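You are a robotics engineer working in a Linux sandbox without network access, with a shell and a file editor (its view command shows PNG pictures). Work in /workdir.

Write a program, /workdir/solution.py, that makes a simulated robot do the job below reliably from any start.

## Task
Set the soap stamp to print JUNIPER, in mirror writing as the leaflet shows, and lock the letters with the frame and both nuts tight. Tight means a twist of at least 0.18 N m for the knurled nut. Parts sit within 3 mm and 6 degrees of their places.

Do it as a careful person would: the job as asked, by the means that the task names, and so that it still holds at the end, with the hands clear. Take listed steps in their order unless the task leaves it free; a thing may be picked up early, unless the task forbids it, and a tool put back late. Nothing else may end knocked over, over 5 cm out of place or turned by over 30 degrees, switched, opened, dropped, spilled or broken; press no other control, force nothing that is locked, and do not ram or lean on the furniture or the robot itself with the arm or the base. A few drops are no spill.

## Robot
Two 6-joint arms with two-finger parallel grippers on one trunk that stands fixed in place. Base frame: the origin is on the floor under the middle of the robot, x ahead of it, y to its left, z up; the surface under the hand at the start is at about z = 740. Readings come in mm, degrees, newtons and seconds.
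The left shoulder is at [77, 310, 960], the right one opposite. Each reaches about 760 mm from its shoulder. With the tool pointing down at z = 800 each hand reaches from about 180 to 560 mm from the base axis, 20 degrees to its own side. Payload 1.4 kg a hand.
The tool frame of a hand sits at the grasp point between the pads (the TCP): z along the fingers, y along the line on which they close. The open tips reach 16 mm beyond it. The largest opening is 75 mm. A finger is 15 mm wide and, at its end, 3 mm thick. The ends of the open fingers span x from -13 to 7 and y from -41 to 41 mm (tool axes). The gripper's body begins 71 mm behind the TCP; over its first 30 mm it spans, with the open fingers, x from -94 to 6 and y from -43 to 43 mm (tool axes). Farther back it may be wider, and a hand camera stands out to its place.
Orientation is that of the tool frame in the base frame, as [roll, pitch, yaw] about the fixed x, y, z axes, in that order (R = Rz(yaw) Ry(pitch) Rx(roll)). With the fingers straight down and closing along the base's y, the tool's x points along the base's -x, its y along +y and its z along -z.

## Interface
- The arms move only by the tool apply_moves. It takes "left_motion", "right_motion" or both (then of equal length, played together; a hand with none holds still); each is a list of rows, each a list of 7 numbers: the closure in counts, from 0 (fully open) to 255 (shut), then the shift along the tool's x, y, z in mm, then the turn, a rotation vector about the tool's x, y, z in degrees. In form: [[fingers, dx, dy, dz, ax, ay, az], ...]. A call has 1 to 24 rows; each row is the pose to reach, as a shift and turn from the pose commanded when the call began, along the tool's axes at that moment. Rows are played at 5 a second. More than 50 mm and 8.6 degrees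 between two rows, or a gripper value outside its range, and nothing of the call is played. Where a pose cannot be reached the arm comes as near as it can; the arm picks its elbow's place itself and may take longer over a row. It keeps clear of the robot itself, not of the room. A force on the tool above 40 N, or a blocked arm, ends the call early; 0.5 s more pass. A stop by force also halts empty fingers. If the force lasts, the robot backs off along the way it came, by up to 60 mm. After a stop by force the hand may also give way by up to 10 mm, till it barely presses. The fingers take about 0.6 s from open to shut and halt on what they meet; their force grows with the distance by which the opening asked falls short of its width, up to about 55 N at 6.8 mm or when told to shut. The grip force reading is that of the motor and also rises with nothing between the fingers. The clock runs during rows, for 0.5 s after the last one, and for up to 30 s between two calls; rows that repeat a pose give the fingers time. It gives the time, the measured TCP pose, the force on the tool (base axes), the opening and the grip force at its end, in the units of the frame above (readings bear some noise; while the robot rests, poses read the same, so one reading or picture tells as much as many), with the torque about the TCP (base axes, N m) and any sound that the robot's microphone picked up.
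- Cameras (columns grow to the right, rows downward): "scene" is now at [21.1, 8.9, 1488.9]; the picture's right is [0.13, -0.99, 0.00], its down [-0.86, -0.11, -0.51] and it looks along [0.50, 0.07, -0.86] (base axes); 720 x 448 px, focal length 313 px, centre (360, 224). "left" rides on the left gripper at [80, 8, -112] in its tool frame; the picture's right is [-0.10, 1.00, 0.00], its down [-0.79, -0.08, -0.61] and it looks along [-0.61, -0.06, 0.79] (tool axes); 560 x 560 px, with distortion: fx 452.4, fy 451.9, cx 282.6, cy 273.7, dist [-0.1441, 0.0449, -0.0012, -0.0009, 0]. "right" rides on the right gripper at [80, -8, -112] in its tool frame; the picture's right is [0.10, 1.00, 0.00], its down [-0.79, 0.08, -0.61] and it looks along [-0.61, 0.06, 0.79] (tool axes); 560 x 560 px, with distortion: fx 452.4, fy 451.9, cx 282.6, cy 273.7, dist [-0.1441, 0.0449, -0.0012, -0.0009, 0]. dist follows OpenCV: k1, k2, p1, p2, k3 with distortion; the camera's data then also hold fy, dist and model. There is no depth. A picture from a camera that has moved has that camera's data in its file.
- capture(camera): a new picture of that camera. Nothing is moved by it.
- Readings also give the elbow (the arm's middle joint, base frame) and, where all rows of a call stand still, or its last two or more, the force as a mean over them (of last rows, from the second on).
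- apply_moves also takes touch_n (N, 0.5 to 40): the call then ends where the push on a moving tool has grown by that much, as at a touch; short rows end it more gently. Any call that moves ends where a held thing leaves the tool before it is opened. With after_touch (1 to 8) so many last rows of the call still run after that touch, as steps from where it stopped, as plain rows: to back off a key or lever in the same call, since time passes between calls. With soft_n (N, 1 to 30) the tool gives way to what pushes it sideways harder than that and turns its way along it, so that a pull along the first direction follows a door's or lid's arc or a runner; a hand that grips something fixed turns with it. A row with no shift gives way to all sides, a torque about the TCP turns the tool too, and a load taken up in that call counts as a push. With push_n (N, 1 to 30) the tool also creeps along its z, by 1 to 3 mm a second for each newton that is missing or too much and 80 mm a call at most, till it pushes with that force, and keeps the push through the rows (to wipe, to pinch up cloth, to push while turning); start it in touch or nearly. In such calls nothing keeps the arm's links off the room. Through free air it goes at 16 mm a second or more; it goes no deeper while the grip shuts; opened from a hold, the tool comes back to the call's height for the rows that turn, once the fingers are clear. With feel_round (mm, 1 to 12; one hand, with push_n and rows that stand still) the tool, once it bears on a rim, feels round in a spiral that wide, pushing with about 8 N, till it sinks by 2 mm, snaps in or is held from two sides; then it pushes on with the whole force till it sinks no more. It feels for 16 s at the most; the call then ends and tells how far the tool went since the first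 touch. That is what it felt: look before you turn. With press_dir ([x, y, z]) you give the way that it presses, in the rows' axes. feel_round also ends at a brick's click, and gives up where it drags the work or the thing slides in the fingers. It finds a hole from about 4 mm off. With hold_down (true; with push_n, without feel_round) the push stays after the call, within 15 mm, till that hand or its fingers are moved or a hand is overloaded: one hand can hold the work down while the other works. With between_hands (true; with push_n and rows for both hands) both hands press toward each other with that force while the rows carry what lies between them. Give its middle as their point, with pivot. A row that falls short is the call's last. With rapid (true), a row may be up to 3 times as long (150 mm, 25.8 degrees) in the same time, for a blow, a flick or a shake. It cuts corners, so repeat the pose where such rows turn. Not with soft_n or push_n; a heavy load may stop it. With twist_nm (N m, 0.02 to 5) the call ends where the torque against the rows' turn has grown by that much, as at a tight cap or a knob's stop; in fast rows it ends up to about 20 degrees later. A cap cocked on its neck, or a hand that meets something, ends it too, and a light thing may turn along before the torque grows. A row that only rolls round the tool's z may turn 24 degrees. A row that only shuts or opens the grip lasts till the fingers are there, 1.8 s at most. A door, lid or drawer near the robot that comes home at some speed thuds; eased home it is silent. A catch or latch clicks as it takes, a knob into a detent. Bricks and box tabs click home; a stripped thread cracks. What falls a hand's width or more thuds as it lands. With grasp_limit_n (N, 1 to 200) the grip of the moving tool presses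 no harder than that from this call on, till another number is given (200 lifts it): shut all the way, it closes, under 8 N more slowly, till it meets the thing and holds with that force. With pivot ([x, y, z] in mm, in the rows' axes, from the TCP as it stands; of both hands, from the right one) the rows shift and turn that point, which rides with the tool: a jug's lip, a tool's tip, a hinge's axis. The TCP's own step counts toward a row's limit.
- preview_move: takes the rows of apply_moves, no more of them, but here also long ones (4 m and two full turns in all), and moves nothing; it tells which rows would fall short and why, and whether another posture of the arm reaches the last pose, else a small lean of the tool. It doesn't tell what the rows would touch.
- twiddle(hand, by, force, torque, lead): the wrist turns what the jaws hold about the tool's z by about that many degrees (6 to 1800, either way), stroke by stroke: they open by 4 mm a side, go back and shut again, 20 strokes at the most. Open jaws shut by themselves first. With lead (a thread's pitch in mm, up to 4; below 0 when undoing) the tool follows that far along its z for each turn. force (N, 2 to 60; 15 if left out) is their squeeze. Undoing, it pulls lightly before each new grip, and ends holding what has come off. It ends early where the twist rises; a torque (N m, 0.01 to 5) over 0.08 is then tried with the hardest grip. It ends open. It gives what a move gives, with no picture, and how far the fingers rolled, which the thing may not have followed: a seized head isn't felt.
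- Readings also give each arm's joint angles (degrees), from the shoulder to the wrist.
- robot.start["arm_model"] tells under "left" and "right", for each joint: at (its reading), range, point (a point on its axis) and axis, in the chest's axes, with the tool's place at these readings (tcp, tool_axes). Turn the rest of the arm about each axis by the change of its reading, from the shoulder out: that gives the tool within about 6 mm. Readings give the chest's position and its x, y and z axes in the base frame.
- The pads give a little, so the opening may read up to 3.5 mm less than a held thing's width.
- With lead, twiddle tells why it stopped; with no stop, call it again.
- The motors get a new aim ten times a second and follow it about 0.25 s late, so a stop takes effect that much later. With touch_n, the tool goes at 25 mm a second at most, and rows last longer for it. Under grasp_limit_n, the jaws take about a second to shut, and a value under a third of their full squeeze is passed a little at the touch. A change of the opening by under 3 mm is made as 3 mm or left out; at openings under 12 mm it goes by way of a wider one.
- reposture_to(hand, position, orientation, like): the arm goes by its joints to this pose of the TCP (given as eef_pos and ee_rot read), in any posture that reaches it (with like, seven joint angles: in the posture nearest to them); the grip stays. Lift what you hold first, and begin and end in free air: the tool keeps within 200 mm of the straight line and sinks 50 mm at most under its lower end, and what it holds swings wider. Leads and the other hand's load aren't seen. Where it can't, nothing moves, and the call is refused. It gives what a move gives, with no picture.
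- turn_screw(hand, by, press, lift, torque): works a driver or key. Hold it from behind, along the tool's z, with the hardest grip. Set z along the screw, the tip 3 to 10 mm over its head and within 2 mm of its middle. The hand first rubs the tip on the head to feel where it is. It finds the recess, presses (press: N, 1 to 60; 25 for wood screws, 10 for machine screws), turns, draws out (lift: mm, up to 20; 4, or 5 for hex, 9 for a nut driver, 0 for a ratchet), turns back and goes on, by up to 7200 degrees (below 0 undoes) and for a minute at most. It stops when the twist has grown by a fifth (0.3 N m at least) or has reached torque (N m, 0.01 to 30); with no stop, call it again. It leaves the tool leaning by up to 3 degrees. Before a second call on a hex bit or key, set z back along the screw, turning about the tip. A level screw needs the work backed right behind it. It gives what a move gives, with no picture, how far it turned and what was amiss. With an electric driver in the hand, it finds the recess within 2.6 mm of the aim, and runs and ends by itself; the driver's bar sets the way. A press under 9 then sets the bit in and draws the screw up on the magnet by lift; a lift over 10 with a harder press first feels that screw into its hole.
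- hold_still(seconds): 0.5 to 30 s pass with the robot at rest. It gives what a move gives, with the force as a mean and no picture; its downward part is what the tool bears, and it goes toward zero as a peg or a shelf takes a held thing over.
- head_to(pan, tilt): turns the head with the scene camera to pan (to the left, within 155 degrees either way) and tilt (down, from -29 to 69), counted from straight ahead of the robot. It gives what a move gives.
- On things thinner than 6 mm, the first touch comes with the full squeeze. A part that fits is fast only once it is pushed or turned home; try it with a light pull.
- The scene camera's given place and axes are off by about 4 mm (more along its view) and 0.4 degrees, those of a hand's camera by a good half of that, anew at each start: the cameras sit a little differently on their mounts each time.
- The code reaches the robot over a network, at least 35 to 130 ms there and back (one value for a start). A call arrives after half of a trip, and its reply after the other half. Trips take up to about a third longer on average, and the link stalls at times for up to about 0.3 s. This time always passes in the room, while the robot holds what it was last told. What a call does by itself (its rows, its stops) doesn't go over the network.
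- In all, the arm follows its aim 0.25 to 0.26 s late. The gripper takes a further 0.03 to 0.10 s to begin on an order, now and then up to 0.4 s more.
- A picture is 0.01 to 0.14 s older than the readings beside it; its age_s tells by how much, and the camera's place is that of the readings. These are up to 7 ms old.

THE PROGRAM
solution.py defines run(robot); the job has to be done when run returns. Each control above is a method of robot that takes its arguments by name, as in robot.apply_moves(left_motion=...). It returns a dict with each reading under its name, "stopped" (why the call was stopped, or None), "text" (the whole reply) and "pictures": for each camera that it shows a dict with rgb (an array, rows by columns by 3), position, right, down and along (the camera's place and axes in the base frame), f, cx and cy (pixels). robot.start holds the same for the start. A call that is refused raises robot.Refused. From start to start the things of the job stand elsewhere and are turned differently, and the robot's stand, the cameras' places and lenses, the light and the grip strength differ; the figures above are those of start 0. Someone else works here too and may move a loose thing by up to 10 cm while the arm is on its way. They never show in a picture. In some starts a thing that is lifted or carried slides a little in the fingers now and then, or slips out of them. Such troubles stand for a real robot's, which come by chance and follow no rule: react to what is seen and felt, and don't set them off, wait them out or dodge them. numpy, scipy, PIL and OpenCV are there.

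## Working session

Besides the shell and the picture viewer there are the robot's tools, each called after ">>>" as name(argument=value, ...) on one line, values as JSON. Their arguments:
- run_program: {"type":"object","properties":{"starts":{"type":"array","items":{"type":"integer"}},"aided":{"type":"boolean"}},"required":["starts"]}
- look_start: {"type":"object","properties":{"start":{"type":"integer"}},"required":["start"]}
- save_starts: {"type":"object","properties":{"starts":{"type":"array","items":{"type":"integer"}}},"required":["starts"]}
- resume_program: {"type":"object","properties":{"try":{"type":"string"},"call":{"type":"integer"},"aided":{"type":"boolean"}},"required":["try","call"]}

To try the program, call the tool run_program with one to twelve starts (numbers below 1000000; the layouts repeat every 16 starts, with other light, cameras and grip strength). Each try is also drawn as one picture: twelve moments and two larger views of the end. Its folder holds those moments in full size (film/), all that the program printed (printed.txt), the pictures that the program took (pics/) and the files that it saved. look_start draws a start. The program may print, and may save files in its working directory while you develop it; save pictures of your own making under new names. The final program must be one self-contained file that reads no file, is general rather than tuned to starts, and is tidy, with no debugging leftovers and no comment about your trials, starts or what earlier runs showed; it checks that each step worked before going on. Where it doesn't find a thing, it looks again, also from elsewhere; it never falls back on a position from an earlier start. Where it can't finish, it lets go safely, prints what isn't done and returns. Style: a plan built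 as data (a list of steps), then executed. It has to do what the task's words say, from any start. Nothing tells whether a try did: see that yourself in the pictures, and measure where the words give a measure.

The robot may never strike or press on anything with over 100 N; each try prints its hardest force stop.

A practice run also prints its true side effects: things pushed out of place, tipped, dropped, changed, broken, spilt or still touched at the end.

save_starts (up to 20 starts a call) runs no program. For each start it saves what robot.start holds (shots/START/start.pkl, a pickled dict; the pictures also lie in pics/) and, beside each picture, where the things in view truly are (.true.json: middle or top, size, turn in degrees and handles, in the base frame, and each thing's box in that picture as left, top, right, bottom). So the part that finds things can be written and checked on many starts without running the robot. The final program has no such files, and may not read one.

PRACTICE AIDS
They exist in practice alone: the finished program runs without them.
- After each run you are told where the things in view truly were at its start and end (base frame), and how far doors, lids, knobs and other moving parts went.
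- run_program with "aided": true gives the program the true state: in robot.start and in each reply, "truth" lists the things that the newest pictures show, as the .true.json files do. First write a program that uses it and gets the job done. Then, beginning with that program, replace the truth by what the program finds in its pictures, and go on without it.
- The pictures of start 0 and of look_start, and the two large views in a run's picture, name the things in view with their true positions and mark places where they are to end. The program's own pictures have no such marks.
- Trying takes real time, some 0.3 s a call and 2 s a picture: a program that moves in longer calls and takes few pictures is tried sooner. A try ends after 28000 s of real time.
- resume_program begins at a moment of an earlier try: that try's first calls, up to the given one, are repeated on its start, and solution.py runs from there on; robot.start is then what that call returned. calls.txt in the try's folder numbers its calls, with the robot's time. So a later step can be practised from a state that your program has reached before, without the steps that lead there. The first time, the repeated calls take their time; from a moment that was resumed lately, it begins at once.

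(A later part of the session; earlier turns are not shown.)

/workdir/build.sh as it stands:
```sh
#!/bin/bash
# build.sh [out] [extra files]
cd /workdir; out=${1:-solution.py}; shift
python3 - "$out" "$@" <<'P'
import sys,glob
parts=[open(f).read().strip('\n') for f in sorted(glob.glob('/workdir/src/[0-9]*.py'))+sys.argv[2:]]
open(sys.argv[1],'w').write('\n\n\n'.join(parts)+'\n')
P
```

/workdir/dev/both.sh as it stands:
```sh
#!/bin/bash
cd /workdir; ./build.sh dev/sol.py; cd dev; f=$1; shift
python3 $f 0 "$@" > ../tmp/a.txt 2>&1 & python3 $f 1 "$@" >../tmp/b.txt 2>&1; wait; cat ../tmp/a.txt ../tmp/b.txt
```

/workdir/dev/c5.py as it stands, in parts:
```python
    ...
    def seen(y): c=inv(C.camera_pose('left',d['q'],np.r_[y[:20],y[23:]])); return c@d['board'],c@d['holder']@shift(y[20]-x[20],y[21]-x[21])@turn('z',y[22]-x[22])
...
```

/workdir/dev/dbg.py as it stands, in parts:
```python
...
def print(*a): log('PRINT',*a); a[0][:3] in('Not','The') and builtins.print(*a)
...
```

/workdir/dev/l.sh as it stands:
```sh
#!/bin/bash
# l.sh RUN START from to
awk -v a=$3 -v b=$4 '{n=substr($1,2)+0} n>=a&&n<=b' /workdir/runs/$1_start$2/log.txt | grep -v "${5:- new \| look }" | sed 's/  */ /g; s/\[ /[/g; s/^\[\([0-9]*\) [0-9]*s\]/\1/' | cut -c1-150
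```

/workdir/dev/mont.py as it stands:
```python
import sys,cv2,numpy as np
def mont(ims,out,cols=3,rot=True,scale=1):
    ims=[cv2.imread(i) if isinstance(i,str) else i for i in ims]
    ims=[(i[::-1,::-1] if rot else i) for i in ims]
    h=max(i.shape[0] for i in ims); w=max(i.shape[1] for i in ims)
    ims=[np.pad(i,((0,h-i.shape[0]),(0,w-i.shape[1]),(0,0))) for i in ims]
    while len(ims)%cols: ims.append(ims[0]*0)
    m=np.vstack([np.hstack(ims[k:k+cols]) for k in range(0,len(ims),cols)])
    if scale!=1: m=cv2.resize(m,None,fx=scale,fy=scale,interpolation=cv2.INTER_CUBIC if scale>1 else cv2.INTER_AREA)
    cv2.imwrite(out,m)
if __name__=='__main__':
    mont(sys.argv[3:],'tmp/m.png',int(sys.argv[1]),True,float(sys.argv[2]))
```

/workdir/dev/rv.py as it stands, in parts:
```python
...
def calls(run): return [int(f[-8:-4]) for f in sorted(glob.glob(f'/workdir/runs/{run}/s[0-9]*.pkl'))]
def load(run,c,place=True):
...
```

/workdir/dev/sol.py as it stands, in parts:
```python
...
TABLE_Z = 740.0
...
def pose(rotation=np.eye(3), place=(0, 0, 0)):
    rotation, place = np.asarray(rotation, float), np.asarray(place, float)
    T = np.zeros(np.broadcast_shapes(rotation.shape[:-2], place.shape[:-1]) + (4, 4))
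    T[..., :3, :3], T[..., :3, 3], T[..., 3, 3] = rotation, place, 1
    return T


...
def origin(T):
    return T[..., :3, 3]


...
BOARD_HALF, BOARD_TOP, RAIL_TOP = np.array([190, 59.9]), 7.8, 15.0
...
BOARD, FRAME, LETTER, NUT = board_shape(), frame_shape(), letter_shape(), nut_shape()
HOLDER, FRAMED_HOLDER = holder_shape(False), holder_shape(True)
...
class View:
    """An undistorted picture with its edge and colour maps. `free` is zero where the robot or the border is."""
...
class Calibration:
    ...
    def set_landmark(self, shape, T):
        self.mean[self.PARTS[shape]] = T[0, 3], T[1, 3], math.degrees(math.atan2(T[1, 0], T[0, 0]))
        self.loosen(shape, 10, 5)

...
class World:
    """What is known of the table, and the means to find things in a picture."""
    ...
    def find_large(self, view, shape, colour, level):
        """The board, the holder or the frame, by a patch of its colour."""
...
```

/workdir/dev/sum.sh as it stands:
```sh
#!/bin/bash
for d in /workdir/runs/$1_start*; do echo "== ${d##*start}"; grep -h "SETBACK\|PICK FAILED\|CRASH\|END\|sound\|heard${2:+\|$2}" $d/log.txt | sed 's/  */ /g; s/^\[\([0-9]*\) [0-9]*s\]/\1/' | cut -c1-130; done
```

>>> run_program(starts=[415,402,401,425,419,429,428,420,424,426,430,441], aided=true)

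```text
start 415: the program ran to its end; ended at 1404 s after 657 calls; force stops 0; side effects: none; picture: runs/031_start415/film.png
truly, at the start (base frame, mm): type holder middle [466.0, 220.0, 760.0], turned -91.0 degrees; letter j type block middle [369.0, 319.0, 760.0], turned 143.0 degrees; letter u type block middle [341.0, -10.0, 746.0], turned 111.0 degrees; letter n type block middle [327.0, 199.0, 760.0], turned -18.0 degrees; letter i type block middle [372.0, 45.0, 760.0], turned -175.0 degrees; letter p type block middle [298.0, 350.0, 760.0], turned -169.0 degrees; letter e type block middle [344.0, 105.0, 760.0], turned 15.0 degrees; letter r type block middle [359.0, 413.0, 746.0], turned 32.0 degrees; locking frame middle [388.0, 199.0, 759.0], turned -90.0 degrees; knurled nut middle [465.0, 374.0, 750.0], turned 102.0 degrees; knurled nut middle [281.0, 103.0, 750.0], turned 15.0 degrees; letter a type block middle [321.0, 281.0, 760.0], turned -90.0 degrees; letter l type block middle [321.0, 158.0, 760.0], turned -90.0 degrees; type board middle [357.0, 199.0, 747.0], turned -90.0 degrees; gift tray middle [465.0, -170.0, 754.0], turned -90.0 degrees; leaflet middle [627.0, 182.0, 873.0], turned -88.0 degrees
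truly, at the end (base frame, mm): type holder middle [465.0, 219.0, 760.0], turned -93.0 degrees; letter j type block middle [464.0, 182.0, 766.0], turned -93.0 degrees; letter u type block middle [464.0, 194.0, 766.0], turned -93.0 degrees; letter n type block middle [465.0, 206.0, 766.0], turned 87.0 degrees; letter i type block middle [465.0, 218.0, 766.0], turned -93.0 degrees; letter p type block middle [466.0, 230.0, 766.0], turned -93.0 degrees; letter e type block middle [466.0, 242.0, 766.0], turned -93.0 degrees; letter r type block middle [467.0, 256.0, 766.0], turned -93.0 degrees; locking frame middle [465.0, 220.0, 764.0], turned -93.0 degrees; knurled nut middle [462.0, 152.0, 778.0], turned -44.0 degrees; knurled nut middle [469.0, 287.0, 778.0], turned -179.0 degrees; new lavender soap bar middle [273.0, -614.0, 770.0], turned -1.0 degrees; face cloth middle [412.0, 538.0, 759.0], its own corners [[499.0, 576.0, 772.0], [423.0, 500.0, 742.0], [487.0, 496.0, 744.0], [293.0, 633.0, 749.0]], 29% lying open; letter a type block middle [321.0, 281.0, 760.0], turned -90.0 degrees; new lavender soap bar middle [270.0, -671.0, 770.0], turned 1.0 degrees; date sign middle [395.0, -640.0, 770.0], turned -90.0 degrees
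The stamp is set to JUNIPER and locked.

start 402: the program ran to its end; ended at 1307 s after 618 calls; force stops 0; side effects: none; picture: runs/031_start402/film.png
truly, at the start (base frame, mm): type holder middle [521.0, 76.0, 760.0], turned -88.0 degrees; letter j type block middle [356.0, 37.0, 760.0], turned -48.0 degrees; letter u type block middle [449.0, -156.0, 760.0], turned 26.0 degrees; letter n type block middle [446.0, 245.0, 752.0], turned 33.0 degrees; letter i type block middle [316.0, 144.0, 746.0], turned 63.0 degrees; letter p type block middle [387.0, 202.0, 760.0], turned 156.0 degrees; letter e type block middle [341.0, -117.0, 760.0], turned 23.0 degrees; letter r type block middle [363.0, 68.0, 760.0], turned -92.0 degrees; locking frame middle [429.0, 25.0, 759.0], turned -92.0 degrees; knurled nut middle [430.0, 165.0, 758.0], turned 88.0 degrees; knurled nut middle [385.0, -97.0, 758.0], turned 133.0 degrees; letter l type block middle [360.0, -14.0, 760.0], turned -92.0 degrees; letter a type block middle [364.0, 109.0, 760.0], turned -92.0 degrees; type board middle [398.0, 26.0, 747.0], turned -92.0 degrees; gift tray middle [515.0, -320.0, 754.0], turned -90.0 degrees; face cloth middle [461.0, 390.0, 760.0], its own corners [[548.0, 425.0, 772.0], [472.0, 350.0, 742.0], [536.0, 347.0, 747.0], [345.0, 487.0, 750.0]], 28% lying open
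truly, at the end (base frame, mm): type holder middle [500.0, 74.0, 760.0], turned -96.0 degrees; letter j type block middle [496.0, 37.0, 766.0], turned -96.0 degrees; letter u type block middle [497.0, 49.0, 766.0], turned -96.0 degrees; letter n type block middle [499.0, 61.0, 766.0], turned 84.0 degrees; letter i type block middle [500.0, 73.0, 766.0], turned -96.0 degrees; letter p type block middle [502.0, 85.0, 766.0], turned -96.0 degrees; letter e type block middle [503.0, 97.0, 766.0], turned -97.0 degrees; letter r type block middle [504.0, 110.0, 766.0], turned -97.0 degrees; locking frame middle [501.0, 74.0, 764.0], turned 83.0 degrees; knurled nut middle [493.0, 7.0, 778.0], turned 119.0 degrees; knurled nut middle [508.0, 142.0, 778.0], turned 47.0 degrees; face cloth middle [461.0, 390.0, 760.0], its own corners [[548.0, 425.0, 772.0], [472.0, 350.0, 742.0], [536.0, 347.0, 747.0], [345.0, 487.0, 750.0]], 28% lying open; new lavender soap bar middle [323.0, -764.0, 770.0], turned -1.0 degrees; gift tray middle [515.0, -320.0, 754.0], turned -90.0 degrees; guest soap middle [606.0, 455.0, 752.0], turned -87.0 degrees; date sign middle [445.0, -790.0, 770.0], turned -90.0 degrees
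The stamp is set to JUNIPER and locked.

start 401: the program ran to its end; ended at 1397 s after 674 calls; force stops 0; side effects: none; picture: runs/031_start401/film.png
truly, at the start (base frame, mm): type holder middle [581.0, 45.0, 760.0], turned -90.0 degrees; letter j type block middle [530.0, 73.0, 752.0], turned -178.0 degrees; letter u type block middle [480.0, -137.0, 760.0], turned 94.0 degrees; letter n type block middle [367.0, 221.0, 746.0], turned 166.0 degrees; letter i type block middle [443.0, -86.0, 760.0], turned -156.0 degrees; letter p type block middle [528.0, 193.0, 756.0], turned 97.0 degrees; letter e type block middle [419.0, -42.0, 760.0], turned -90.0 degrees; letter r type block middle [376.0, 85.0, 746.0], turned 171.0 degrees; locking frame middle [486.0, 40.0, 759.0], turned -90.0 degrees; knurled nut middle [498.0, 240.0, 751.0], turned -173.0 degrees; knurled nut middle [434.0, 69.0, 758.0], turned 94.0 degrees; letter a type block middle [419.0, 122.0, 760.0], turned -90.0 degrees; type board middle [455.0, 40.0, 747.0], turned -90.0 degrees; letter l type block middle [419.0, -1.0, 760.0], turned -90.0 degrees; face cloth middle [511.0, 390.0, 760.0], its own corners [[598.0, 425.0, 772.0], [522.0, 350.0, 742.0], [586.0, 347.0, 747.0], [395.0, 487.0, 750.0]], 28% lying open; gift tray middle [565.0, -320.0, 754.0], turned -90.0 degrees
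truly, at the end (base frame, mm): type holder middle [582.0, 45.0, 760.0], turned -90.0 degrees; letter j type block middle [582.0, 8.0, 766.0], turned -90.0 degrees; letter u type block middle [582.0, 20.0, 766.0], turned -90.0 degrees; letter n type block middle [582.0, 32.0, 766.0], turned 90.0 degrees; letter i type block middle [582.0, 44.0, 766.0], turned 90.0 degrees; letter p type block middle [582.0, 56.0, 766.0], turned -90.0 degrees; letter e type block middle [582.0, 68.0, 766.0], turned -90.0 degrees; letter r type block middle [582.0, 82.0, 766.0], turned -90.0 degrees; locking frame middle [582.0, 46.0, 764.0], turned -91.0 degrees; knurled nut middle [582.0, -23.0, 778.0], turned -19.0 degrees; knurled nut middle [582.0, 113.0, 778.0], turned -9.0 degrees; face cloth middle [511.0, 389.0, 760.0], its own corners [[598.0, 425.0, 772.0], [522.0, 350.0, 742.0], [585.0, 344.0, 744.0], [395.0, 487.0, 750.0]], 29% lying open; new lavender soap bar middle [373.0, -764.0, 770.0], turned -1.0 degrees; gift tray middle [565.0, -320.0, 754.0], turned -90.0 degrees; new lavender soap bar middle [370.0, -821.0, 770.0], turned 1.0 degrees; letter a type block middle [419.0, 122.0, 760.0], turned -90.0 degrees
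The stamp is set to JUNIPER and locked.

start 425: the program ran to its end; ended at 1498 s after 597 calls; force stops 0; side effects: none; picture: runs/031_start425/film.png
truly, at the start (base frame, mm): type holder middle [635.0, 62.0, 760.0], turned -88.0 degrees; letter j type block middle [432.0, 100.0, 752.0], turned -94.0 degrees; letter u type block middle [579.0, -88.0, 756.0], turned -63.0 degrees; letter n type block middle [514.0, 274.0, 752.0], turned -3.0 degrees; letter i type block middle [452.0, -132.0, 760.0], turned -173.0 degrees; letter p type block middle [469.0, 204.0, 760.0], turned -90.0 degrees; letter e type block middle [563.0, 218.0, 760.0], turned 41.0 degrees; letter r type block middle [424.0, 23.0, 746.0], turned 170.0 degrees; locking frame middle [536.0, 40.0, 759.0], turned -90.0 degrees; knurled nut middle [485.0, 80.0, 758.0], turned -19.0 degrees; knurled nut middle [407.0, -85.0, 750.0], turned -68.0 degrees; letter l type block middle [469.0, -1.0, 760.0], turned -90.0 degrees; type board middle [505.0, 40.0, 747.0], turned -90.0 degrees; letter a type block middle [469.0, 122.0, 760.0], turned -90.0 degrees; face cloth middle [561.0, 390.0, 760.0], its own corners [[648.0, 425.0, 772.0], [572.0, 350.0, 742.0], [636.0, 347.0, 747.0], [445.0, 487.0, 750.0]], 28% lying open; gift tray middle [615.0, -320.0, 754.0], turned -90.0 degrees
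truly, at the end (base frame, mm): type holder middle [597.0, 60.0, 760.0], turned -88.0 degrees; letter j type block middle [598.0, 23.0, 766.0], turned -88.0 degrees; letter u type block middle [597.0, 35.0, 766.0], turned -88.0 degrees; letter n type block middle [597.0, 47.0, 766.0], turned -88.0 degrees; letter i type block middle [596.0, 59.0, 766.0], turned 92.0 degrees; letter p type block middle [596.0, 71.0, 766.0], turned -88.0 degrees; letter e type block middle [596.0, 83.0, 766.0], turned -88.0 degrees; letter r type block middle [595.0, 97.0, 766.0], turned -87.0 degrees; locking frame middle [536.0, 41.0, 759.0], turned -90.0 degrees; knurled nut middle [485.0, 80.0, 758.0], turned -19.0 degrees; knurled nut middle [407.0, -85.0, 750.0], turned -68.0 degrees; face cloth middle [561.0, 390.0, 760.0], its own corners [[648.0, 425.0, 772.0], [572.0, 350.0, 742.0], [637.0, 347.0, 747.0], [445.0, 487.0, 750.0]], 28% lying open; new lavender soap bar middle [423.0, -764.0, 770.0], turned -1.0 degrees; gift tray middle [615.0, -320.0, 754.0], turned -90.0 degrees; new lavender soap bar middle [420.0, -821.0, 770.0], turned 1.0 degrees
Not done: put the frame over the letters; start the first nut; run the first nut down; start the second nut; run the second nut down; make the second nut snug; tighten the first nut; tighten the second nut; try the first nut once more; inspect the stamp

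start 419: the program ran to its end; ended at 1332 s after 623 calls; force stops 0; side effects: none; picture: runs/031_start419/film.png
truly, at the start (base frame, mm): type holder middle [574.0, 161.0, 760.0], turned -93.0 degrees; letter j type block middle [447.0, 136.0, 760.0], turned 171.0 degrees; letter u type block middle [423.0, 3.0, 760.0], turned 81.0 degrees; letter n type block middle [468.0, 282.0, 760.0], turned -52.0 degrees; letter i type block middle [399.0, -42.0, 760.0], turned -161.0 degrees; letter p type block middle [381.0, 193.0, 752.0], turned 1.0 degrees; letter e type block middle [482.0, -81.0, 751.0], turned 176.0 degrees; letter r type block middle [425.0, 304.0, 760.0], turned 96.0 degrees; locking frame middle [486.0, 140.0, 759.0], turned -90.0 degrees; knurled nut middle [478.0, 376.0, 750.0], turned 60.0 degrees; knurled nut middle [414.0, 43.0, 758.0], turned 23.0 degrees; new lavender soap bar middle [373.0, -664.0, 770.0], turned -1.0 degrees; face cloth middle [511.0, 490.0, 760.0], its own corners [[598.0, 525.0, 772.0], [522.0, 450.0, 742.0], [586.0, 447.0, 747.0], [395.0, 587.0, 750.0]], 28% lying open; letter a type block middle [419.0, 222.0, 760.0], turned -90.0 degrees; date sign middle [495.0, -690.0, 770.0], turned -90.0 degrees; sign holder middle [495.0, -690.0, 750.0], turned -90.0 degrees
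truly, at the end (base frame, mm): type holder middle [555.0, 162.0, 760.0], turned -93.0 degrees; letter j type block middle [553.0, 125.0, 766.0], turned -93.0 degrees; letter u type block middle [553.0, 137.0, 766.0], turned -93.0 degrees; letter n type block middle [554.0, 149.0, 766.0], turned 87.0 degrees; letter i type block middle [554.0, 161.0, 766.0], turned -93.0 degrees; letter p type block middle [556.0, 173.0, 766.0], turned -93.0 degrees; letter e type block middle [556.0, 185.0, 766.0], turned -93.0 degrees; letter r type block middle [557.0, 198.0, 766.0], turned -93.0 degrees; locking frame middle [554.0, 163.0, 764.0], turned -93.0 degrees; knurled nut middle [552.0, 94.0, 778.0], turned -61.0 degrees; knurled nut middle [558.0, 230.0, 778.0], turned -95.0 degrees; new lavender soap bar middle [373.0, -664.0, 770.0], turned -1.0 degrees; face cloth middle [511.0, 490.0, 760.0], its own corners [[598.0, 525.0, 772.0], [522.0, 450.0, 742.0], [586.0, 447.0, 747.0], [395.0, 587.0, 750.0]], 28% lying open; new lavender soap bar middle [370.0, -721.0, 770.0], turned 1.0 degrees; letter a type block middle [419.0, 222.0, 760.0], turned -90.0 degrees; date sign middle [495.0, -690.0, 770.0], turned -90.0 degrees
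The stamp is set to JUNIPER and locked.

start 429: the program ran to its end; ended at 1545 s after 734 calls; force stops 0; side effects: none; picture: runs/031_start429/film.png
truly, at the start (base frame, mm): type holder middle [579.0, 119.0, 760.0], turned -95.0 degrees; letter j type block middle [414.0, 308.0, 746.0], turned 118.0 degrees; letter u type block middle [534.0, -62.0, 746.0], turned 138.0 degrees; letter n type block middle [378.0, 231.0, 746.0], turned -36.0 degrees; letter i type block middle [499.0, -94.0, 760.0], turned 163.0 degrees; letter e type block middle [370.0, -13.0, 746.0], turned -152.0 degrees; letter r type block middle [382.0, 281.0, 752.0], turned 170.0 degrees; locking frame middle [486.0, 90.0, 759.0], turned -90.0 degrees; knurled nut middle [503.0, 226.0, 758.0], turned -11.0 degrees; knurled nut middle [483.0, -50.0, 758.0], turned 90.0 degrees; letter a type block middle [419.0, 172.0, 760.0], turned -90.0 degrees; letter l type block middle [419.0, 49.0, 760.0], turned -90.0 degrees; type board middle [455.0, 90.0, 747.0], turned -90.0 degrees; new lavender soap bar middle [373.0, -714.0, 770.0], turned -1.0 degrees; face cloth middle [511.0, 440.0, 760.0], its own corners [[598.0, 475.0, 772.0], [522.0, 400.0, 742.0], [586.0, 397.0, 747.0], [395.0, 537.0, 750.0]], 28% lying open; new lavender soap bar middle [370.0, -771.0, 770.0], turned 1.0 degrees
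truly, at the end (base frame, mm): type holder middle [565.0, 122.0, 760.0], turned -89.0 degrees; letter j type block middle [566.0, 85.0, 766.0], turned -89.0 degrees; letter u type block middle [565.0, 97.0, 766.0], turned -89.0 degrees; letter n type block middle [565.0, 109.0, 766.0], turned 91.0 degrees; letter i type block middle [565.0, 121.0, 766.0], turned 91.0 degrees; letter p type block middle [564.0, 133.0, 766.0], turned -89.0 degrees; letter e type block middle [564.0, 145.0, 766.0], turned -89.0 degrees; letter r type block middle [564.0, 158.0, 766.0], turned -89.0 degrees; locking frame middle [565.0, 123.0, 764.0], turned -89.0 degrees; knurled nut middle [564.0, 190.0, 778.0], turned -172.0 degrees; knurled nut middle [567.0, 54.0, 778.0], turned 32.0 degrees; face cloth middle [511.0, 440.0, 760.0], its own corners [[598.0, 475.0, 772.0], [522.0, 400.0, 742.0], [586.0, 397.0, 747.0], [395.0, 537.0, 750.0]], 28% lying open; new lavender soap bar middle [373.0, -714.0, 770.0], turned -1.0 degrees; letter a type block middle [419.0, 172.0, 760.0], turned -90.0 degrees; new lavender soap bar middle [370.0, -771.0, 770.0], turned 1.0 degrees; gift tray middle [565.0, -270.0, 754.0], turned -90.0 degrees
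The stamp is set to JUNIPER and locked.

start 428: the program ran to its end; ended at 1518 s after 673 calls; force stops 0; side effects: none; picture: runs/031_start428/film.png
truly, at the start (base frame, mm): type holder middle [424.0, 14.0, 760.0], turned 85.0 degrees; letter j type block middle [283.0, 244.0, 756.0], turned -147.0 degrees; letter u type block middle [232.0, -55.0, 752.0], turned -30.0 degrees; letter n type block middle [311.0, -118.0, 760.0], turned 171.0 degrees; letter i type block middle [378.0, -116.0, 752.0], turned -97.0 degrees; letter p type block middle [229.0, 166.0, 746.0], turned 125.0 degrees; letter e type block middle [269.0, -42.0, 760.0], turned -90.0 degrees; letter r type block middle [212.0, 77.0, 751.0], turned 93.0 degrees; locking frame middle [336.0, 40.0, 759.0], turned -90.0 degrees; knurled nut middle [379.0, 142.0, 752.0], turned 87.0 degrees; knurled nut middle [361.0, -161.0, 750.0], turned 52.0 degrees; letter l type block middle [269.0, -1.0, 760.0], turned -90.0 degrees; letter a type block middle [269.0, 122.0, 760.0], turned -90.0 degrees; type board middle [305.0, 40.0, 747.0], turned -90.0 degrees; gift tray middle [415.0, -320.0, 754.0], turned -90.0 degrees; leaflet middle [578.0, 40.0, 873.0], turned -90.0 degrees
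truly, at the end (base frame, mm): type holder middle [424.0, 14.0, 760.0], turned 85.0 degrees; letter j type block middle [428.0, 51.0, 766.0], turned 85.0 degrees; letter u type block middle [426.0, 39.0, 766.0], turned 85.0 degrees; letter n type block middle [425.0, 27.0, 766.0], turned 85.0 degrees; letter i type block middle [424.0, 15.0, 766.0], turned -95.0 degrees; letter p type block middle [423.0, 3.0, 766.0], turned 85.0 degrees; letter e type block middle [421.0, -8.0, 766.0], turned 85.0 degrees; letter r type block middle [420.0, -20.0, 766.0], turned 85.0 degrees; locking frame middle [424.0, 15.0, 764.0], turned -96.0 degrees; knurled nut middle [430.0, 82.0, 778.0], turned 50.0 degrees; knurled nut middle [418.0, -53.0, 778.0], turned -82.0 degrees; face cloth middle [361.0, 390.0, 760.0], its own corners [[448.0, 425.0, 772.0], [372.0, 350.0, 742.0], [436.0, 347.0, 747.0], [245.0, 487.0, 750.0]], 28% lying open; gift tray middle [415.0, -320.0, 754.0], turned -90.0 degrees; guest soap middle [506.0, 455.0, 752.0], turned -87.0 degrees; slatted soap dish middle [512.0, 343.0, 749.0], turned -90.0 degrees; guest soap middle [581.0, 455.0, 752.0], turned -92.0 degrees
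The stamp is set to JUNIPER and locked.

start 420: the program ran to its end; ended at 1306 s after 616 calls; force stops 0; side effects: none; picture: runs/031_start420/film.png
truly, at the start (base frame, mm): type holder middle [530.0, 213.0, 760.0], turned -96.0 degrees; letter j type block middle [334.0, 173.0, 752.0], turned 2.0 degrees; letter u type block middle [388.0, -65.0, 746.0], turned -10.0 degrees; letter n type block middle [383.0, 344.0, 752.0], turned 151.0 degrees; letter i type block middle [489.0, -18.0, 746.0], turned -164.0 degrees; letter p type block middle [373.0, 269.0, 760.0], turned -178.0 degrees; letter e type block middle [454.0, 30.0, 760.0], turned 119.0 degrees; letter r type block middle [422.0, 265.0, 760.0], turned 63.0 degrees; locking frame middle [436.0, 140.0, 759.0], turned -90.0 degrees; knurled nut middle [334.0, 22.0, 750.0], turned 9.0 degrees; knurled nut middle [428.0, -14.0, 758.0], turned 75.0 degrees; letter a type block middle [369.0, 222.0, 760.0], turned -90.0 degrees; letter l type block middle [369.0, 99.0, 760.0], turned -90.0 degrees; type board middle [405.0, 140.0, 747.0], turned -90.0 degrees; new lavender soap bar middle [323.0, -664.0, 770.0], turned -1.0 degrees; new lavender soap bar middle [320.0, -721.0, 770.0], turned 1.0 degrees
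truly, at the end (base frame, mm): type holder middle [529.0, 213.0, 760.0], turned -96.0 degrees; letter j type block middle [526.0, 176.0, 766.0], turned -96.0 degrees; letter u type block middle [527.0, 188.0, 766.0], turned -96.0 degrees; letter n type block middle [528.0, 200.0, 766.0], turned -96.0 degrees; letter i type block middle [529.0, 212.0, 766.0], turned 84.0 degrees; letter p type block middle [530.0, 224.0, 766.0], turned -96.0 degrees; letter e type block middle [531.0, 236.0, 766.0], turned -96.0 degrees; letter r type block middle [533.0, 248.0, 766.0], turned -96.0 degrees; locking frame middle [529.0, 213.0, 764.0], turned 84.0 degrees; knurled nut middle [536.0, 281.0, 778.0], turned 165.0 degrees; knurled nut middle [523.0, 146.0, 778.0], turned 138.0 degrees; new lavender soap bar middle [323.0, -664.0, 770.0], turned -1.0 degrees; face cloth middle [461.0, 490.0, 760.0], its own corners [[548.0, 525.0, 772.0], [472.0, 450.0, 742.0], [536.0, 447.0, 747.0], [344.0, 587.0, 750.0]], 28% lying open; new lavender soap bar middle [320.0, -721.0, 770.0], turned 1.0 degrees; date sign middle [445.0, -690.0, 770.0], turned -90.0 degrees; sign holder middle [445.0, -690.0, 750.0], turned -90.0 degrees
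The stamp is set to JUNIPER and locked.

start 424: the program ran to its end; ended at 1196 s after 542 calls; force stops 0; side effects: none; picture: runs/031_start424/film.png
truly, at the start (base frame, mm): type holder middle [463.0, 41.0, 760.0], turned -88.0 degrees; letter j type block middle [280.0, 226.0, 746.0], turned -60.0 degrees; letter u type block middle [345.0, -99.0, 760.0], turned -175.0 degrees; letter n type block middle [382.0, 241.0, 752.0], turned 124.0 degrees; letter i type block middle [302.0, -105.0, 760.0], turned 84.0 degrees; letter p type block middle [316.0, 133.0, 760.0], turned -103.0 degrees; letter e type block middle [322.0, 55.0, 760.0], turned 119.0 degrees; letter r type block middle [428.0, 220.0, 752.0], turned 54.0 degrees; locking frame middle [374.0, 21.0, 759.0], turned -89.0 degrees; knurled nut middle [369.0, 161.0, 758.0], turned 91.0 degrees; knurled nut middle [387.0, -119.0, 758.0], turned 87.0 degrees; letter l type block middle [308.0, -21.0, 760.0], turned -89.0 degrees; gift tray middle [465.0, -320.0, 754.0], turned -90.0 degrees; face cloth middle [411.0, 390.0, 760.0], its own corners [[498.0, 425.0, 772.0], [422.0, 350.0, 742.0], [486.0, 347.0, 747.0], [295.0, 487.0, 750.0]], 28% lying open; type board middle [343.0, 20.0, 747.0], turned -89.0 degrees; letter a type block middle [306.0, 102.0, 760.0], turned -89.0 degrees
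truly, at the end (base frame, mm): type holder middle [462.0, 41.0, 760.0], turned -89.0 degrees; letter j type block middle [463.0, 4.0, 766.0], turned -89.0 degrees; letter u type block middle [463.0, 16.0, 766.0], turned -89.0 degrees; letter n type block middle [462.0, 28.0, 766.0], turned 91.0 degrees; letter i type block middle [462.0, 40.0, 766.0], turned 91.0 degrees; letter p type block middle [462.0, 52.0, 766.0], turned -89.0 degrees; letter e type block middle [462.0, 64.0, 766.0], turned -89.0 degrees; letter r type block middle [461.0, 77.0, 766.0], turned -89.0 degrees; locking frame middle [461.0, 41.0, 764.0], turned -89.0 degrees; knurled nut middle [461.0, 109.0, 778.0], turned -95.0 degrees; knurled nut middle [464.0, -27.0, 778.0], turned -130.0 degrees; face cloth middle [411.0, 390.0, 760.0], its own corners [[498.0, 425.0, 772.0], [422.0, 350.0, 742.0], [486.0, 347.0, 747.0], [295.0, 487.0, 750.0]], 28% lying open; gift tray middle [465.0, -320.0, 754.0], turned -90.0 degrees; new lavender soap bar middle [273.0, -764.0, 770.0], turned -1.0 degrees; guest soap middle [556.0, 455.0, 752.0], turned -87.0 degrees; slatted soap dish middle [562.0, 343.0, 749.0], turned -90.0 degrees
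The stamp is set to JUNIPER and locked.

start 426: the program ran to its end; ended at 1133 s after 530 calls; force stops 0; side effects: none; picture: runs/031_start426/film.png
truly, at the start (base frame, mm): type holder middle [430.0, -47.0, 760.0], turned 86.0 degrees; letter j type block middle [285.0, 172.0, 760.0], turned -144.0 degrees; letter u type block middle [259.0, -113.0, 760.0], turned -4.0 degrees; letter n type block middle [284.0, 241.0, 752.0], turned 73.0 degrees; letter i type block middle [308.0, -138.0, 760.0], turned 151.0 degrees; letter p type block middle [336.0, 257.0, 746.0], turned 21.0 degrees; letter e type block middle [380.0, 204.0, 752.0], turned -178.0 degrees; letter r type block middle [363.0, -139.0, 760.0], turned 16.0 degrees; locking frame middle [336.0, 40.0, 759.0], turned -90.0 degrees; knurled nut middle [344.0, -73.0, 758.0], turned 9.0 degrees; knurled nut middle [245.0, -165.0, 750.0], turned -175.0 degrees; letter a type block middle [269.0, 122.0, 760.0], turned -90.0 degrees; type board middle [305.0, 40.0, 747.0], turned -90.0 degrees; letter l type block middle [269.0, -1.0, 760.0], turned -90.0 degrees; leaflet middle [578.0, 40.0, 873.0], turned -90.0 degrees; gift tray middle [415.0, -320.0, 754.0], turned -90.0 degrees
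truly, at the end (base frame, mm): type holder middle [430.0, -47.0, 760.0], turned 86.0 degrees; letter j type block middle [433.0, -10.0, 766.0], turned 86.0 degrees; letter u type block middle [432.0, -22.0, 766.0], turned 86.0 degrees; letter n type block middle [431.0, -34.0, 766.0], turned -94.0 degrees; letter i type block middle [430.0, -46.0, 766.0], turned 86.0 degrees; letter p type block middle [429.0, -58.0, 766.0], turned 86.0 degrees; letter e type block middle [428.0, -70.0, 766.0], turned 85.0 degrees; letter r type block middle [428.0, -82.0, 766.0], turned 86.0 degrees; locking frame middle [431.0, -47.0, 764.0], turned -95.0 degrees; knurled nut middle [425.0, -115.0, 778.0], turned -105.0 degrees; knurled nut middle [435.0, 21.0, 778.0], turned -1.0 degrees; face cloth middle [361.0, 390.0, 760.0], its own corners [[448.0, 425.0, 772.0], [372.0, 350.0, 742.0], [437.0, 347.0, 747.0], [244.0, 487.0, 750.0]], 29% lying open; gift tray middle [415.0, -320.0, 754.0], turned -90.0 degrees; guest soap middle [506.0, 455.0, 752.0], turned -87.0 degrees; slatted soap dish middle [512.0, 343.0, 749.0], turned -90.0 degrees; guest soap middle [581.0, 455.0, 752.0], turned -92.0 degrees
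The stamp is set to JUNIPER and locked.

start 430: the program ran to its end; ended at 1223 s after 563 calls; force stops 0; side effects: none; picture: runs/031_start430/film.png
truly, at the start (base frame, mm): type holder middle [513.0, 27.0, 760.0], turned -88.0 degrees; letter j type block middle [330.0, 94.0, 752.0], turned 69.0 degrees; letter u type block middle [332.0, -118.0, 752.0], turned -97.0 degrees; letter n type block middle [331.0, -3.0, 752.0], turned -54.0 degrees; letter i type block middle [407.0, -193.0, 760.0], turned -157.0 degrees; letter p type block middle [389.0, 121.0, 760.0], turned -76.0 degrees; letter e type block middle [328.0, -155.0, 746.0], turned -39.0 degrees; letter r type block middle [346.0, 167.0, 760.0], turned 130.0 degrees; locking frame middle [436.0, -10.0, 759.0], turned -90.0 degrees; knurled nut middle [476.0, 184.0, 750.0], turned -44.0 degrees; knurled nut middle [450.0, -177.0, 758.0], turned -128.0 degrees; letter a type block middle [369.0, 72.0, 760.0], turned -90.0 degrees; letter l type block middle [369.0, -51.0, 760.0], turned -90.0 degrees; type board middle [405.0, -10.0, 747.0], turned -90.0 degrees; face cloth middle [461.0, 340.0, 760.0], its own corners [[548.0, 375.0, 772.0], [472.0, 300.0, 742.0], [536.0, 297.0, 747.0], [345.0, 437.0, 750.0]], 28% lying open; gift tray middle [515.0, -370.0, 754.0], turned -90.0 degrees
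truly, at the end (base frame, mm): type holder middle [512.0, 27.0, 760.0], turned -89.0 degrees; letter j type block middle [512.0, -11.0, 766.0], turned -89.0 degrees; letter u type block middle [512.0, 1.0, 766.0], turned -89.0 degrees; letter n type block middle [512.0, 13.0, 766.0], turned -89.0 degrees; letter i type block middle [511.0, 25.0, 766.0], turned -89.0 degrees; letter p type block middle [511.0, 37.0, 766.0], turned -89.0 degrees; letter e type block middle [512.0, 50.0, 766.0], turned -90.0 degrees; letter r type block middle [511.0, 63.0, 766.0], turned -90.0 degrees; locking frame middle [511.0, 27.0, 764.0], turned -90.0 degrees; knurled nut middle [513.0, -41.0, 778.0], turned -56.0 degrees; knurled nut middle [511.0, 95.0, 778.0], turned 58.0 degrees; face cloth middle [461.0, 340.0, 760.0], its own corners [[548.0, 375.0, 772.0], [472.0, 300.0, 742.0], [536.0, 297.0, 747.0], [345.0, 437.0, 750.0]], 28% lying open; gift tray middle [515.0, -370.0, 754.0], turned -90.0 degrees; guest soap middle [606.0, 405.0, 752.0], turned -87.0 degrees; slatted soap dish middle [612.0, 293.0, 749.0], turned -90.0 degrees
The stamp is set to JUNIPER and locked.

start 441: the program ran to its end; ended at 4286 s after 699 calls; force stops 0; side effects: none; picture: runs/031_start441/film.png
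truly, at the start (base frame, mm): type holder middle [635.0, 63.0, 760.0], turned -88.0 degrees; letter j type block middle [432.0, 101.0, 752.0], turned -94.0 degrees; letter u type block middle [579.0, -88.0, 756.0], turned -63.0 degrees; letter n type block middle [514.0, 274.0, 752.0], turned -3.0 degrees; letter i type block middle [452.0, -132.0, 760.0], turned -173.0 degrees; letter p type block middle [469.0, 204.0, 760.0], turned -90.0 degrees; letter e type block middle [563.0, 218.0, 760.0], turned 42.0 degrees; letter r type block middle [424.0, 23.0, 746.0], turned 170.0 degrees; locking frame middle [536.0, 40.0, 759.0], turned -90.0 degrees; knurled nut middle [485.0, 80.0, 758.0], turned -19.0 degrees; knurled nut middle [407.0, -85.0, 750.0], turned -68.0 degrees; letter l type block middle [469.0, -1.0, 760.0], turned -90.0 degrees; type board middle [505.0, 40.0, 747.0], turned -90.0 degrees; letter a type block middle [469.0, 122.0, 760.0], turned -90.0 degrees; face cloth middle [561.0, 390.0, 760.0], its own corners [[648.0, 425.0, 772.0], [572.0, 350.0, 742.0], [636.0, 347.0, 747.0], [444.0, 487.0, 750.0]], 28% lying open; gift tray middle [615.0, -320.0, 754.0], turned -90.0 degrees
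truly, at the end (base frame, mm): type holder middle [635.0, 63.0, 760.0], turned -88.0 degrees; letter j type block middle [432.0, 101.0, 752.0], turned -94.0 degrees; letter u type block middle [579.0, -88.0, 756.0], turned -63.0 degrees; letter n type block middle [514.0, 274.0, 752.0], turned -3.0 degrees; letter i type block middle [452.0, -132.0, 760.0], turned -173.0 degrees; letter p type block middle [469.0, 204.0, 760.0], turned -90.0 degrees; letter e type block middle [563.0, 218.0, 760.0], turned 42.0 degrees; letter r type block middle [424.0, 23.0, 746.0], turned 170.0 degrees; locking frame middle [536.0, 40.0, 759.0], turned -90.0 degrees; knurled nut middle [485.0, 80.0, 758.0], turned -19.0 degrees; knurled nut middle [407.0, -85.0, 750.0], turned -68.0 degrees; face cloth middle [561.0, 390.0, 760.0], its own corners [[648.0, 425.0, 772.0], [572.0, 350.0, 742.0], [636.0, 347.0, 747.0], [444.0, 487.0, 750.0]], 28% lying open; new lavender soap bar middle [423.0, -764.0, 770.0], turned -1.0 degrees; gift tray middle [615.0, -320.0, 754.0], turned -90.0 degrees; new lavender soap bar middle [420.0, -821.0, 770.0], turned 1.0 degrees
Not done: set letter J; set letter U; set letter N; set letter I; set letter P; set letter E; set letter R; put the frame over the letters; start the first nut; run the first nut down; start the second nut; run the second nut down; make the second nut snug; tighten the first nut; tighten the second nut; try the first nut once more; inspect the stamp
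```

```bash
cd /workdir; sort -n tmp/mem.txt | tail -1; dev/sum.sh 031
```

```text
2765
== 401
674 END cpu 198
== 402
618 END cpu 268
== 415
283 SETBACK the left arm stopped: stopped in row 5 (left hand): the held thing left the tool; the commanded pose is now the measur
657 END cpu 264
== 419
405 PICK FAILED 75.1
623 END cpu 289
== 420
616 END cpu 229
== 424
542 END cpu 202
== 425
380 SETBACK the part does not get to its place
452 SETBACK the part does not get to its place
487 SETBACK the part does not get to its place
523 SETBACK the part does not get to its place
560 SETBACK the part does not get to its place
596 SETBACK the part does not get to its place
597 END cpu 437
== 426
530 END cpu 199
== 428
29 PICK FAILED 74.9
54 SETBACK the right arm stopped: right hand out of reach, approached as far as the arm can
437 PICK FAILED 74.9
673 END cpu 298
== 429
341 SETBACK the holder is not where it was
734 END cpu 310
== 430
563 END cpu 206
== 441
126 SETBACK the letters do not stay in the pocket
243 SETBACK the letters do not stay in the pocket
366 SETBACK the letters do not stay in the pocket
483 SETBACK the letters do not stay in the pocket
591 SETBACK the letters do not stay in the pocket
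698 SETBACK the letters do not stay in the pocket
699 END cpu 2636
```

```bash
cd /workdir && dev/l.sh 031 441 0 40 zzz | cut -c1-130 | head -32; dev/l.sh 031 425 345 365 | tail -4; cat > /tmp/a.py <<'E'
import sys; sys.path.insert(0,'/workdir/dev')
from rv import *
np.set_printoptions(precision=1)
for r in ['031_start441','031_start425','030_start409','027_start9','031_start401','031_start402']:
    c=calls(r)[9 if '441' in r else -1]; d=pickle.load(open(f'/workdir/runs/{r}/s{c:04d}.pkl','rb')); m=d['mean']; print(r,m[:9],m[26:35],m[58:64])
E
python3 /tmp/a.py
```

```text
5 look 5 left [(0.15, 0.48), (0.84, 0.6)] [510.5 42.9 -89.9 552.4 43. 91.1]
7 look 7 left [(0.1, 0.51), (0.84, 0.63)] [510.3 42.4 -89.9 552.4 43. 91.1]
9 look 9 left [(0.07, 0.39), (0.77, 0.41)] [510.4 42.6 -89.9 552.4 43. 91.1]
11 look 11 left [(0.08, 0.02), (0.79, 0.3)] [510.7 41.9 -89.8 552.4 43. 91.1]
16 look 16 right [(0.03, 0.13), (0.78, 0.64)] [508.5 41.1 -90. 552.4 43. 91.1]
19 look 19 right [(0.07, 0.49), (0.83, 0.5)] [508.5 41.4 -90. 552.4 43. 91.1]
21 look 21 right [(0.05, 0.44), (0.81, 0.58)] [508.9 41.3 -89.9 552.4 43. 91.1]
23 look 23 right [(0.13, 0.52), (0.74, 0.57)] [508.8 41.5 -89.9 552.4 43. 91.1]
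23 look 5 left [(0.1, 0.39), (0.84, 0.6)] [508.6 41.5 -89.9 552.4 43. 91.1]
23 look 7 left [(0.1, 0.52), (0.84, 0.63)] [508.6 41.6 -90. 552.4 43. 91.1]
23 look 9 left [(0.08, 0.39), (0.78, 0.41)] [509.5 41.8 -90.1 552.4 43. 91.1]
23 look 11 left [(0.03, 0.01), (0.77, 0.3)] [509.9 41.4 -90. 552.4 43. 91.1]
23 look 16 right [(0.02, 0.19), (0.77, 0.64)] [509.9 41.5 -90. 552.4 43. 91.1]
23 look 19 right [(0.08, 0.49), (0.84, 0.49)] [509.7 41.4 -90.1 552.4 43. 91.1]
23 look 21 right [(0.04, 0.46), (0.81, 0.58)] [510.3 41.4 -90. 552.4 43. 91.1]
23 look 23 right [(0.06, 0.55), (0.66, 0.57)] [510.8 41.8 -90. 552.4 43. 91.1]
23 look 5 left [(0.06, 0.35), (0.84, 0.6)] [510.7 41.8 -90. 552.4 43. 91.1]
23 new J [429.6 24.5 746. ] tilt 90 score 248
23 new J [437.6 102.5 752.5] tilt 0 score 215
23 new I [457.9 -131.1 760.3] tilt 0 score 211
23 new A [474.8 124.3 760.3] tilt 0 score 225
23 new U [586.8 -87.5 755. ] tilt 20 score 192
23 new L [474.8 0.4 760.3] tilt 0 score 182
23 look 7 left [(0.1, 0.46), (0.88, 0.58)] [510.8 41.8 -90. 552.4 43. 91.1]
23 new P [475.1 205.9 760.4] tilt 0 score 193
23 new N [520.1 276.4 752.5] tilt 0 score 244
23 new E [576.8 216.5 752.5] tilt 0 score 205
23 new nut [490.9 81.2 759.8] tilt 0 score 145
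23 look 9 left [(0.08, 0.4), (0.81, 0.39)] [511.2 41.8 -90. 552.4 43. 91.1]
23 look 11 left [(0.05, 0.01), (0.75, 0.27)] [511.4 41.6 -90. 552.4 43. 91.1]
23 new nut [413. -83.4 747.9] tilt 180 score 130
23 look 16 right [(0.09, 0.19), (0.8, 0.58)] [511.5 41.6 -90. 552.4 43. 91.1]
352 glyph I [2.4 -0.4] True 1.95/0.35
352 glyph P [2.4 -0.4] True 2.09/0.98
352 glyph E [2.4 -0. ] True 1.99/0.58
352 glyph R [0.4 -0.4] True 1.93/0.85
031_start441 [-0.3  1.9 -1.6  0.3  0.3 -0.4 -1.3 -0.4  1.4] [-0.3  0.5 -0.9  2.2 -0.8 -1.9  2.1  0.7 -3.3] [511.   41.3 -90.  552.4  43.   91.1]
031_start425 [-0.   0.6 -0.2 -0.3 -0.  -0.1 -2.5 -2.1 -2.3] [-0.   0.4 -0.6  2.  -0.9 -1.7 -1.9 -4.2 -2.3] [504.7  37.  -89.8 596.5  57.5 -87.6]
030_start409 [ 0.2  1.1 -0.1 -0.6  0.1 -0.   3.3  0.7 -0. ] [-0.4  0.1  0.1  1.6 -0.8 -1.7  0.3 -1.2 -2.4] [503.9  38.4 -89.  601.4  59.5 -83.1]
027_start9 [ 0.1  0.6  0.  -0.5  0.   0.1  1.1  1.1  0.2] [-0.4  0.  -0.4  2.1 -0.9 -1.8 -3.7  1.1 -2. ] [501.2  40.  -89.1 593.8  63.1 -86.7]
031_start401 [ 0.1  0.9  0.1  0.2 -0.3 -1.1 -2.7  0.2 -0.7] [-0.2  0.8 -0.5  2.9  0.   0.6 -6.7 -1.2 -1.9] [451.4  38.4 -90.2 579.   44.2 -90.5]
031_start402 [ 0.5  0.4 -0.   2.6  1.3 -2.   0.2 -4.1 -0.6] [-0.   1.   0.1 -2.2 -0.3  0.1  1.9 -4.2  3.9] [397.3  23.2 -91.6 500.5  71.5 -96.5]
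```

```bash
cd /workdir && ls runs/031_start441/pics | head -8; cat > /tmp/a.py <<'E'
import sys; sys.path.insert(0,'/workdir/dev')
from rv import *
import json
f=sorted(glob.glob('/workdir/runs/031_start441/pics/*scene.png'))[1]
pic=json.load(open(f[:-4]+'.json')); print(pic.keys()); im=cv2.imread(f); cv2.imwrite('/workdir/tmp/m.png',cv2.resize(im[120:300,220:520],None,fx=4,fy=4,interpolation=cv2.INTER_CUBIC))
E
python3 /tmp/a.py; ls dev/t_*; ls shots | wc -l
```

```text
000_left.json
000_left.png
000_right.json
000_right.png
000_scene.json
000_scene.png
003_scene.json
003_scene.png
dict_keys(['position', 'right', 'down', 'along', 'f', 'cx', 'cy', 'age_s'])
dev/t_close.py
dev/t_det.py
dev/t_edge.py
dev/t_fing.py
dev/t_g.py
dev/t_lay.py
dev/t_n.py
dev/t_n2.py
dev/t_nut.py
dev/t_nut2.py
dev/t_p.py
dev/t_plan.py
dev/t_vis.py
dev/t_x.py
dev/t_y.py
22
```

View /workdir/tmp/m.png

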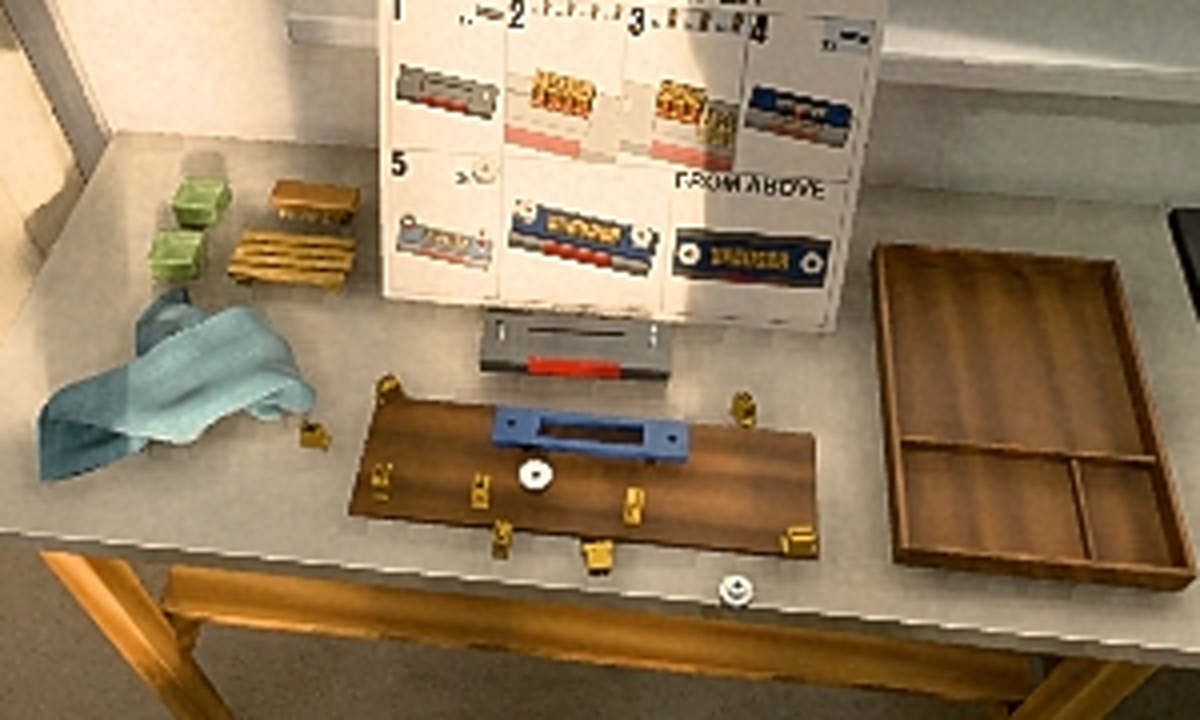

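```bash
cd /workdir && cat > dev/t_large.py <<'E'
from rv import *
import json,sol
np.set_printoptions(precision=0)
LAY=pickle.load(open('../tmp/lay.pkl','rb')); seen={}
for f in sorted(glob.glob('/workdir/runs/*/pics/003_scene.png')): seen[int(f.split('start')[1].split('/')[0])]=f
items=sorted(seen.items())+[(int(f.split('/')[3]),f) for f in sorted(glob.glob('/workdir/shots/*/pics/*scene.png'))]
_r=sol.refine; M=[]
def rf(*a,**k): m=_r(*a,**k); M.append(m); return m
sol.refine=rf; out=[]
for st,f in items[int(sys.argv[1])::2]:
    pic=json.load(open(f[:-4]+'.json')); pic['rgb']=cv2.imread(f)[:,:,::-1].copy(); v=View(pic); w=World(); T={t['name']:t for t in LAY[st%16].values()}
    s='%d%s'%(st,'s'*('shots' in f))
    for shape,col,nm in [(BOARD,'wood','type board'),(HOLDER,'red','type holder'),(FRAME,'blue','locking frame')]:
        M.clear(); m=w.find_large(v,shape,col,TABLE_Z+RAIL_TOP*(shape is FRAME))
        ok=lambda m:norm(origin(m.pose)[:2]-T[nm]['centre'][:2])<22 and (shape is not HOLDER or m.pose[1,0]*T[nm]['yaw']>0)
        if m is None or not ok(m):
            print(s,nm,'NONE' if m is None else 'WRONG',[(bool(ok(x)),origin(x.pose)[:2],'%.0f %.2f %.2f'%(x.score,x.edges,x.colours[col])) for x in M])
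            if m is None or shape is BOARD: break
        elif shape is HOLDER: out.append('%s:%.2f/%.0f/%.0f'%(s,m.edges,m.score,max([x.score for x in M if not ok(x)]+[0])))
        if shape is not FRAME: w.calibration.set_landmark(shape,m.pose)
print(*out)
E
dev/both.sh t_large.py
```

```text
441 type holder WRONG [(False, array([551.,  43.]), '447 0.41 1.00'), (False, array([551.,  43.]), '449 0.41 1.00')]
0:0.71/761/0 2:0.69/751/284 4:0.59/636/172 6:0.69/731/0 8:0.68/736/0 10:0.83/908/0 12:0.69/750/0 14:0.70/773/225 25:0.66/715/0 43:0.70/745/0 75:0.67/734/0 165:0.76/815/72 400:0.71/774/137 402:0.72/764/0 405:0.81/875/0 407:0.64/710/0 411:0.66/721/0 413:0.65/683/0 419:0.64/682/0 424:0.78/848/0 426:0.75/812/99 429:0.70/739/189 1s:0.64/697/0 1003s:0.69/748/0 12s:0.67/733/0 14s:0.67/739/421 16s:0.68/752/0 2s:0.55/608/316 3s:0.73/785/0 41s:0.68/728/0 5012s:0.49/413/0 7s:0.76/832/97 9s:0.65/694/194
5s type holder NONE [(False, array([471.,  34.]), '-28 0.31 0.13'), (False, array([476.,  36.]), '29 0.38 0.11')]
1:0.64/695/0 3:0.74/793/0 5:0.82/889/0 7:0.73/801/0 9:0.67/711/208 11:0.67/707/0 13:0.67/716/0 15:0.59/635/0 27:0.63/692/0 59:0.74/813/0 163:0.60/642/477 171:0.64/698/0 401:0.59/635/265 403:0.60/645/0 406:0.65/688/0 409:0.67/697/0 412:0.66/726/0 415:0.68/738/0 420:0.68/735/209 425:0.74/789/0 428:0.73/803/0 430:0.74/820/0 0s:0.72/769/0 10s:0.78/854/62 11s:0.65/694/0 13s:0.69/743/0 15s:0.54/580/0 17s:0.60/634/321 25s:0.67/724/0 4s:0.44/424/152 6s:0.62/667/0 8s:0.62/678/71
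```

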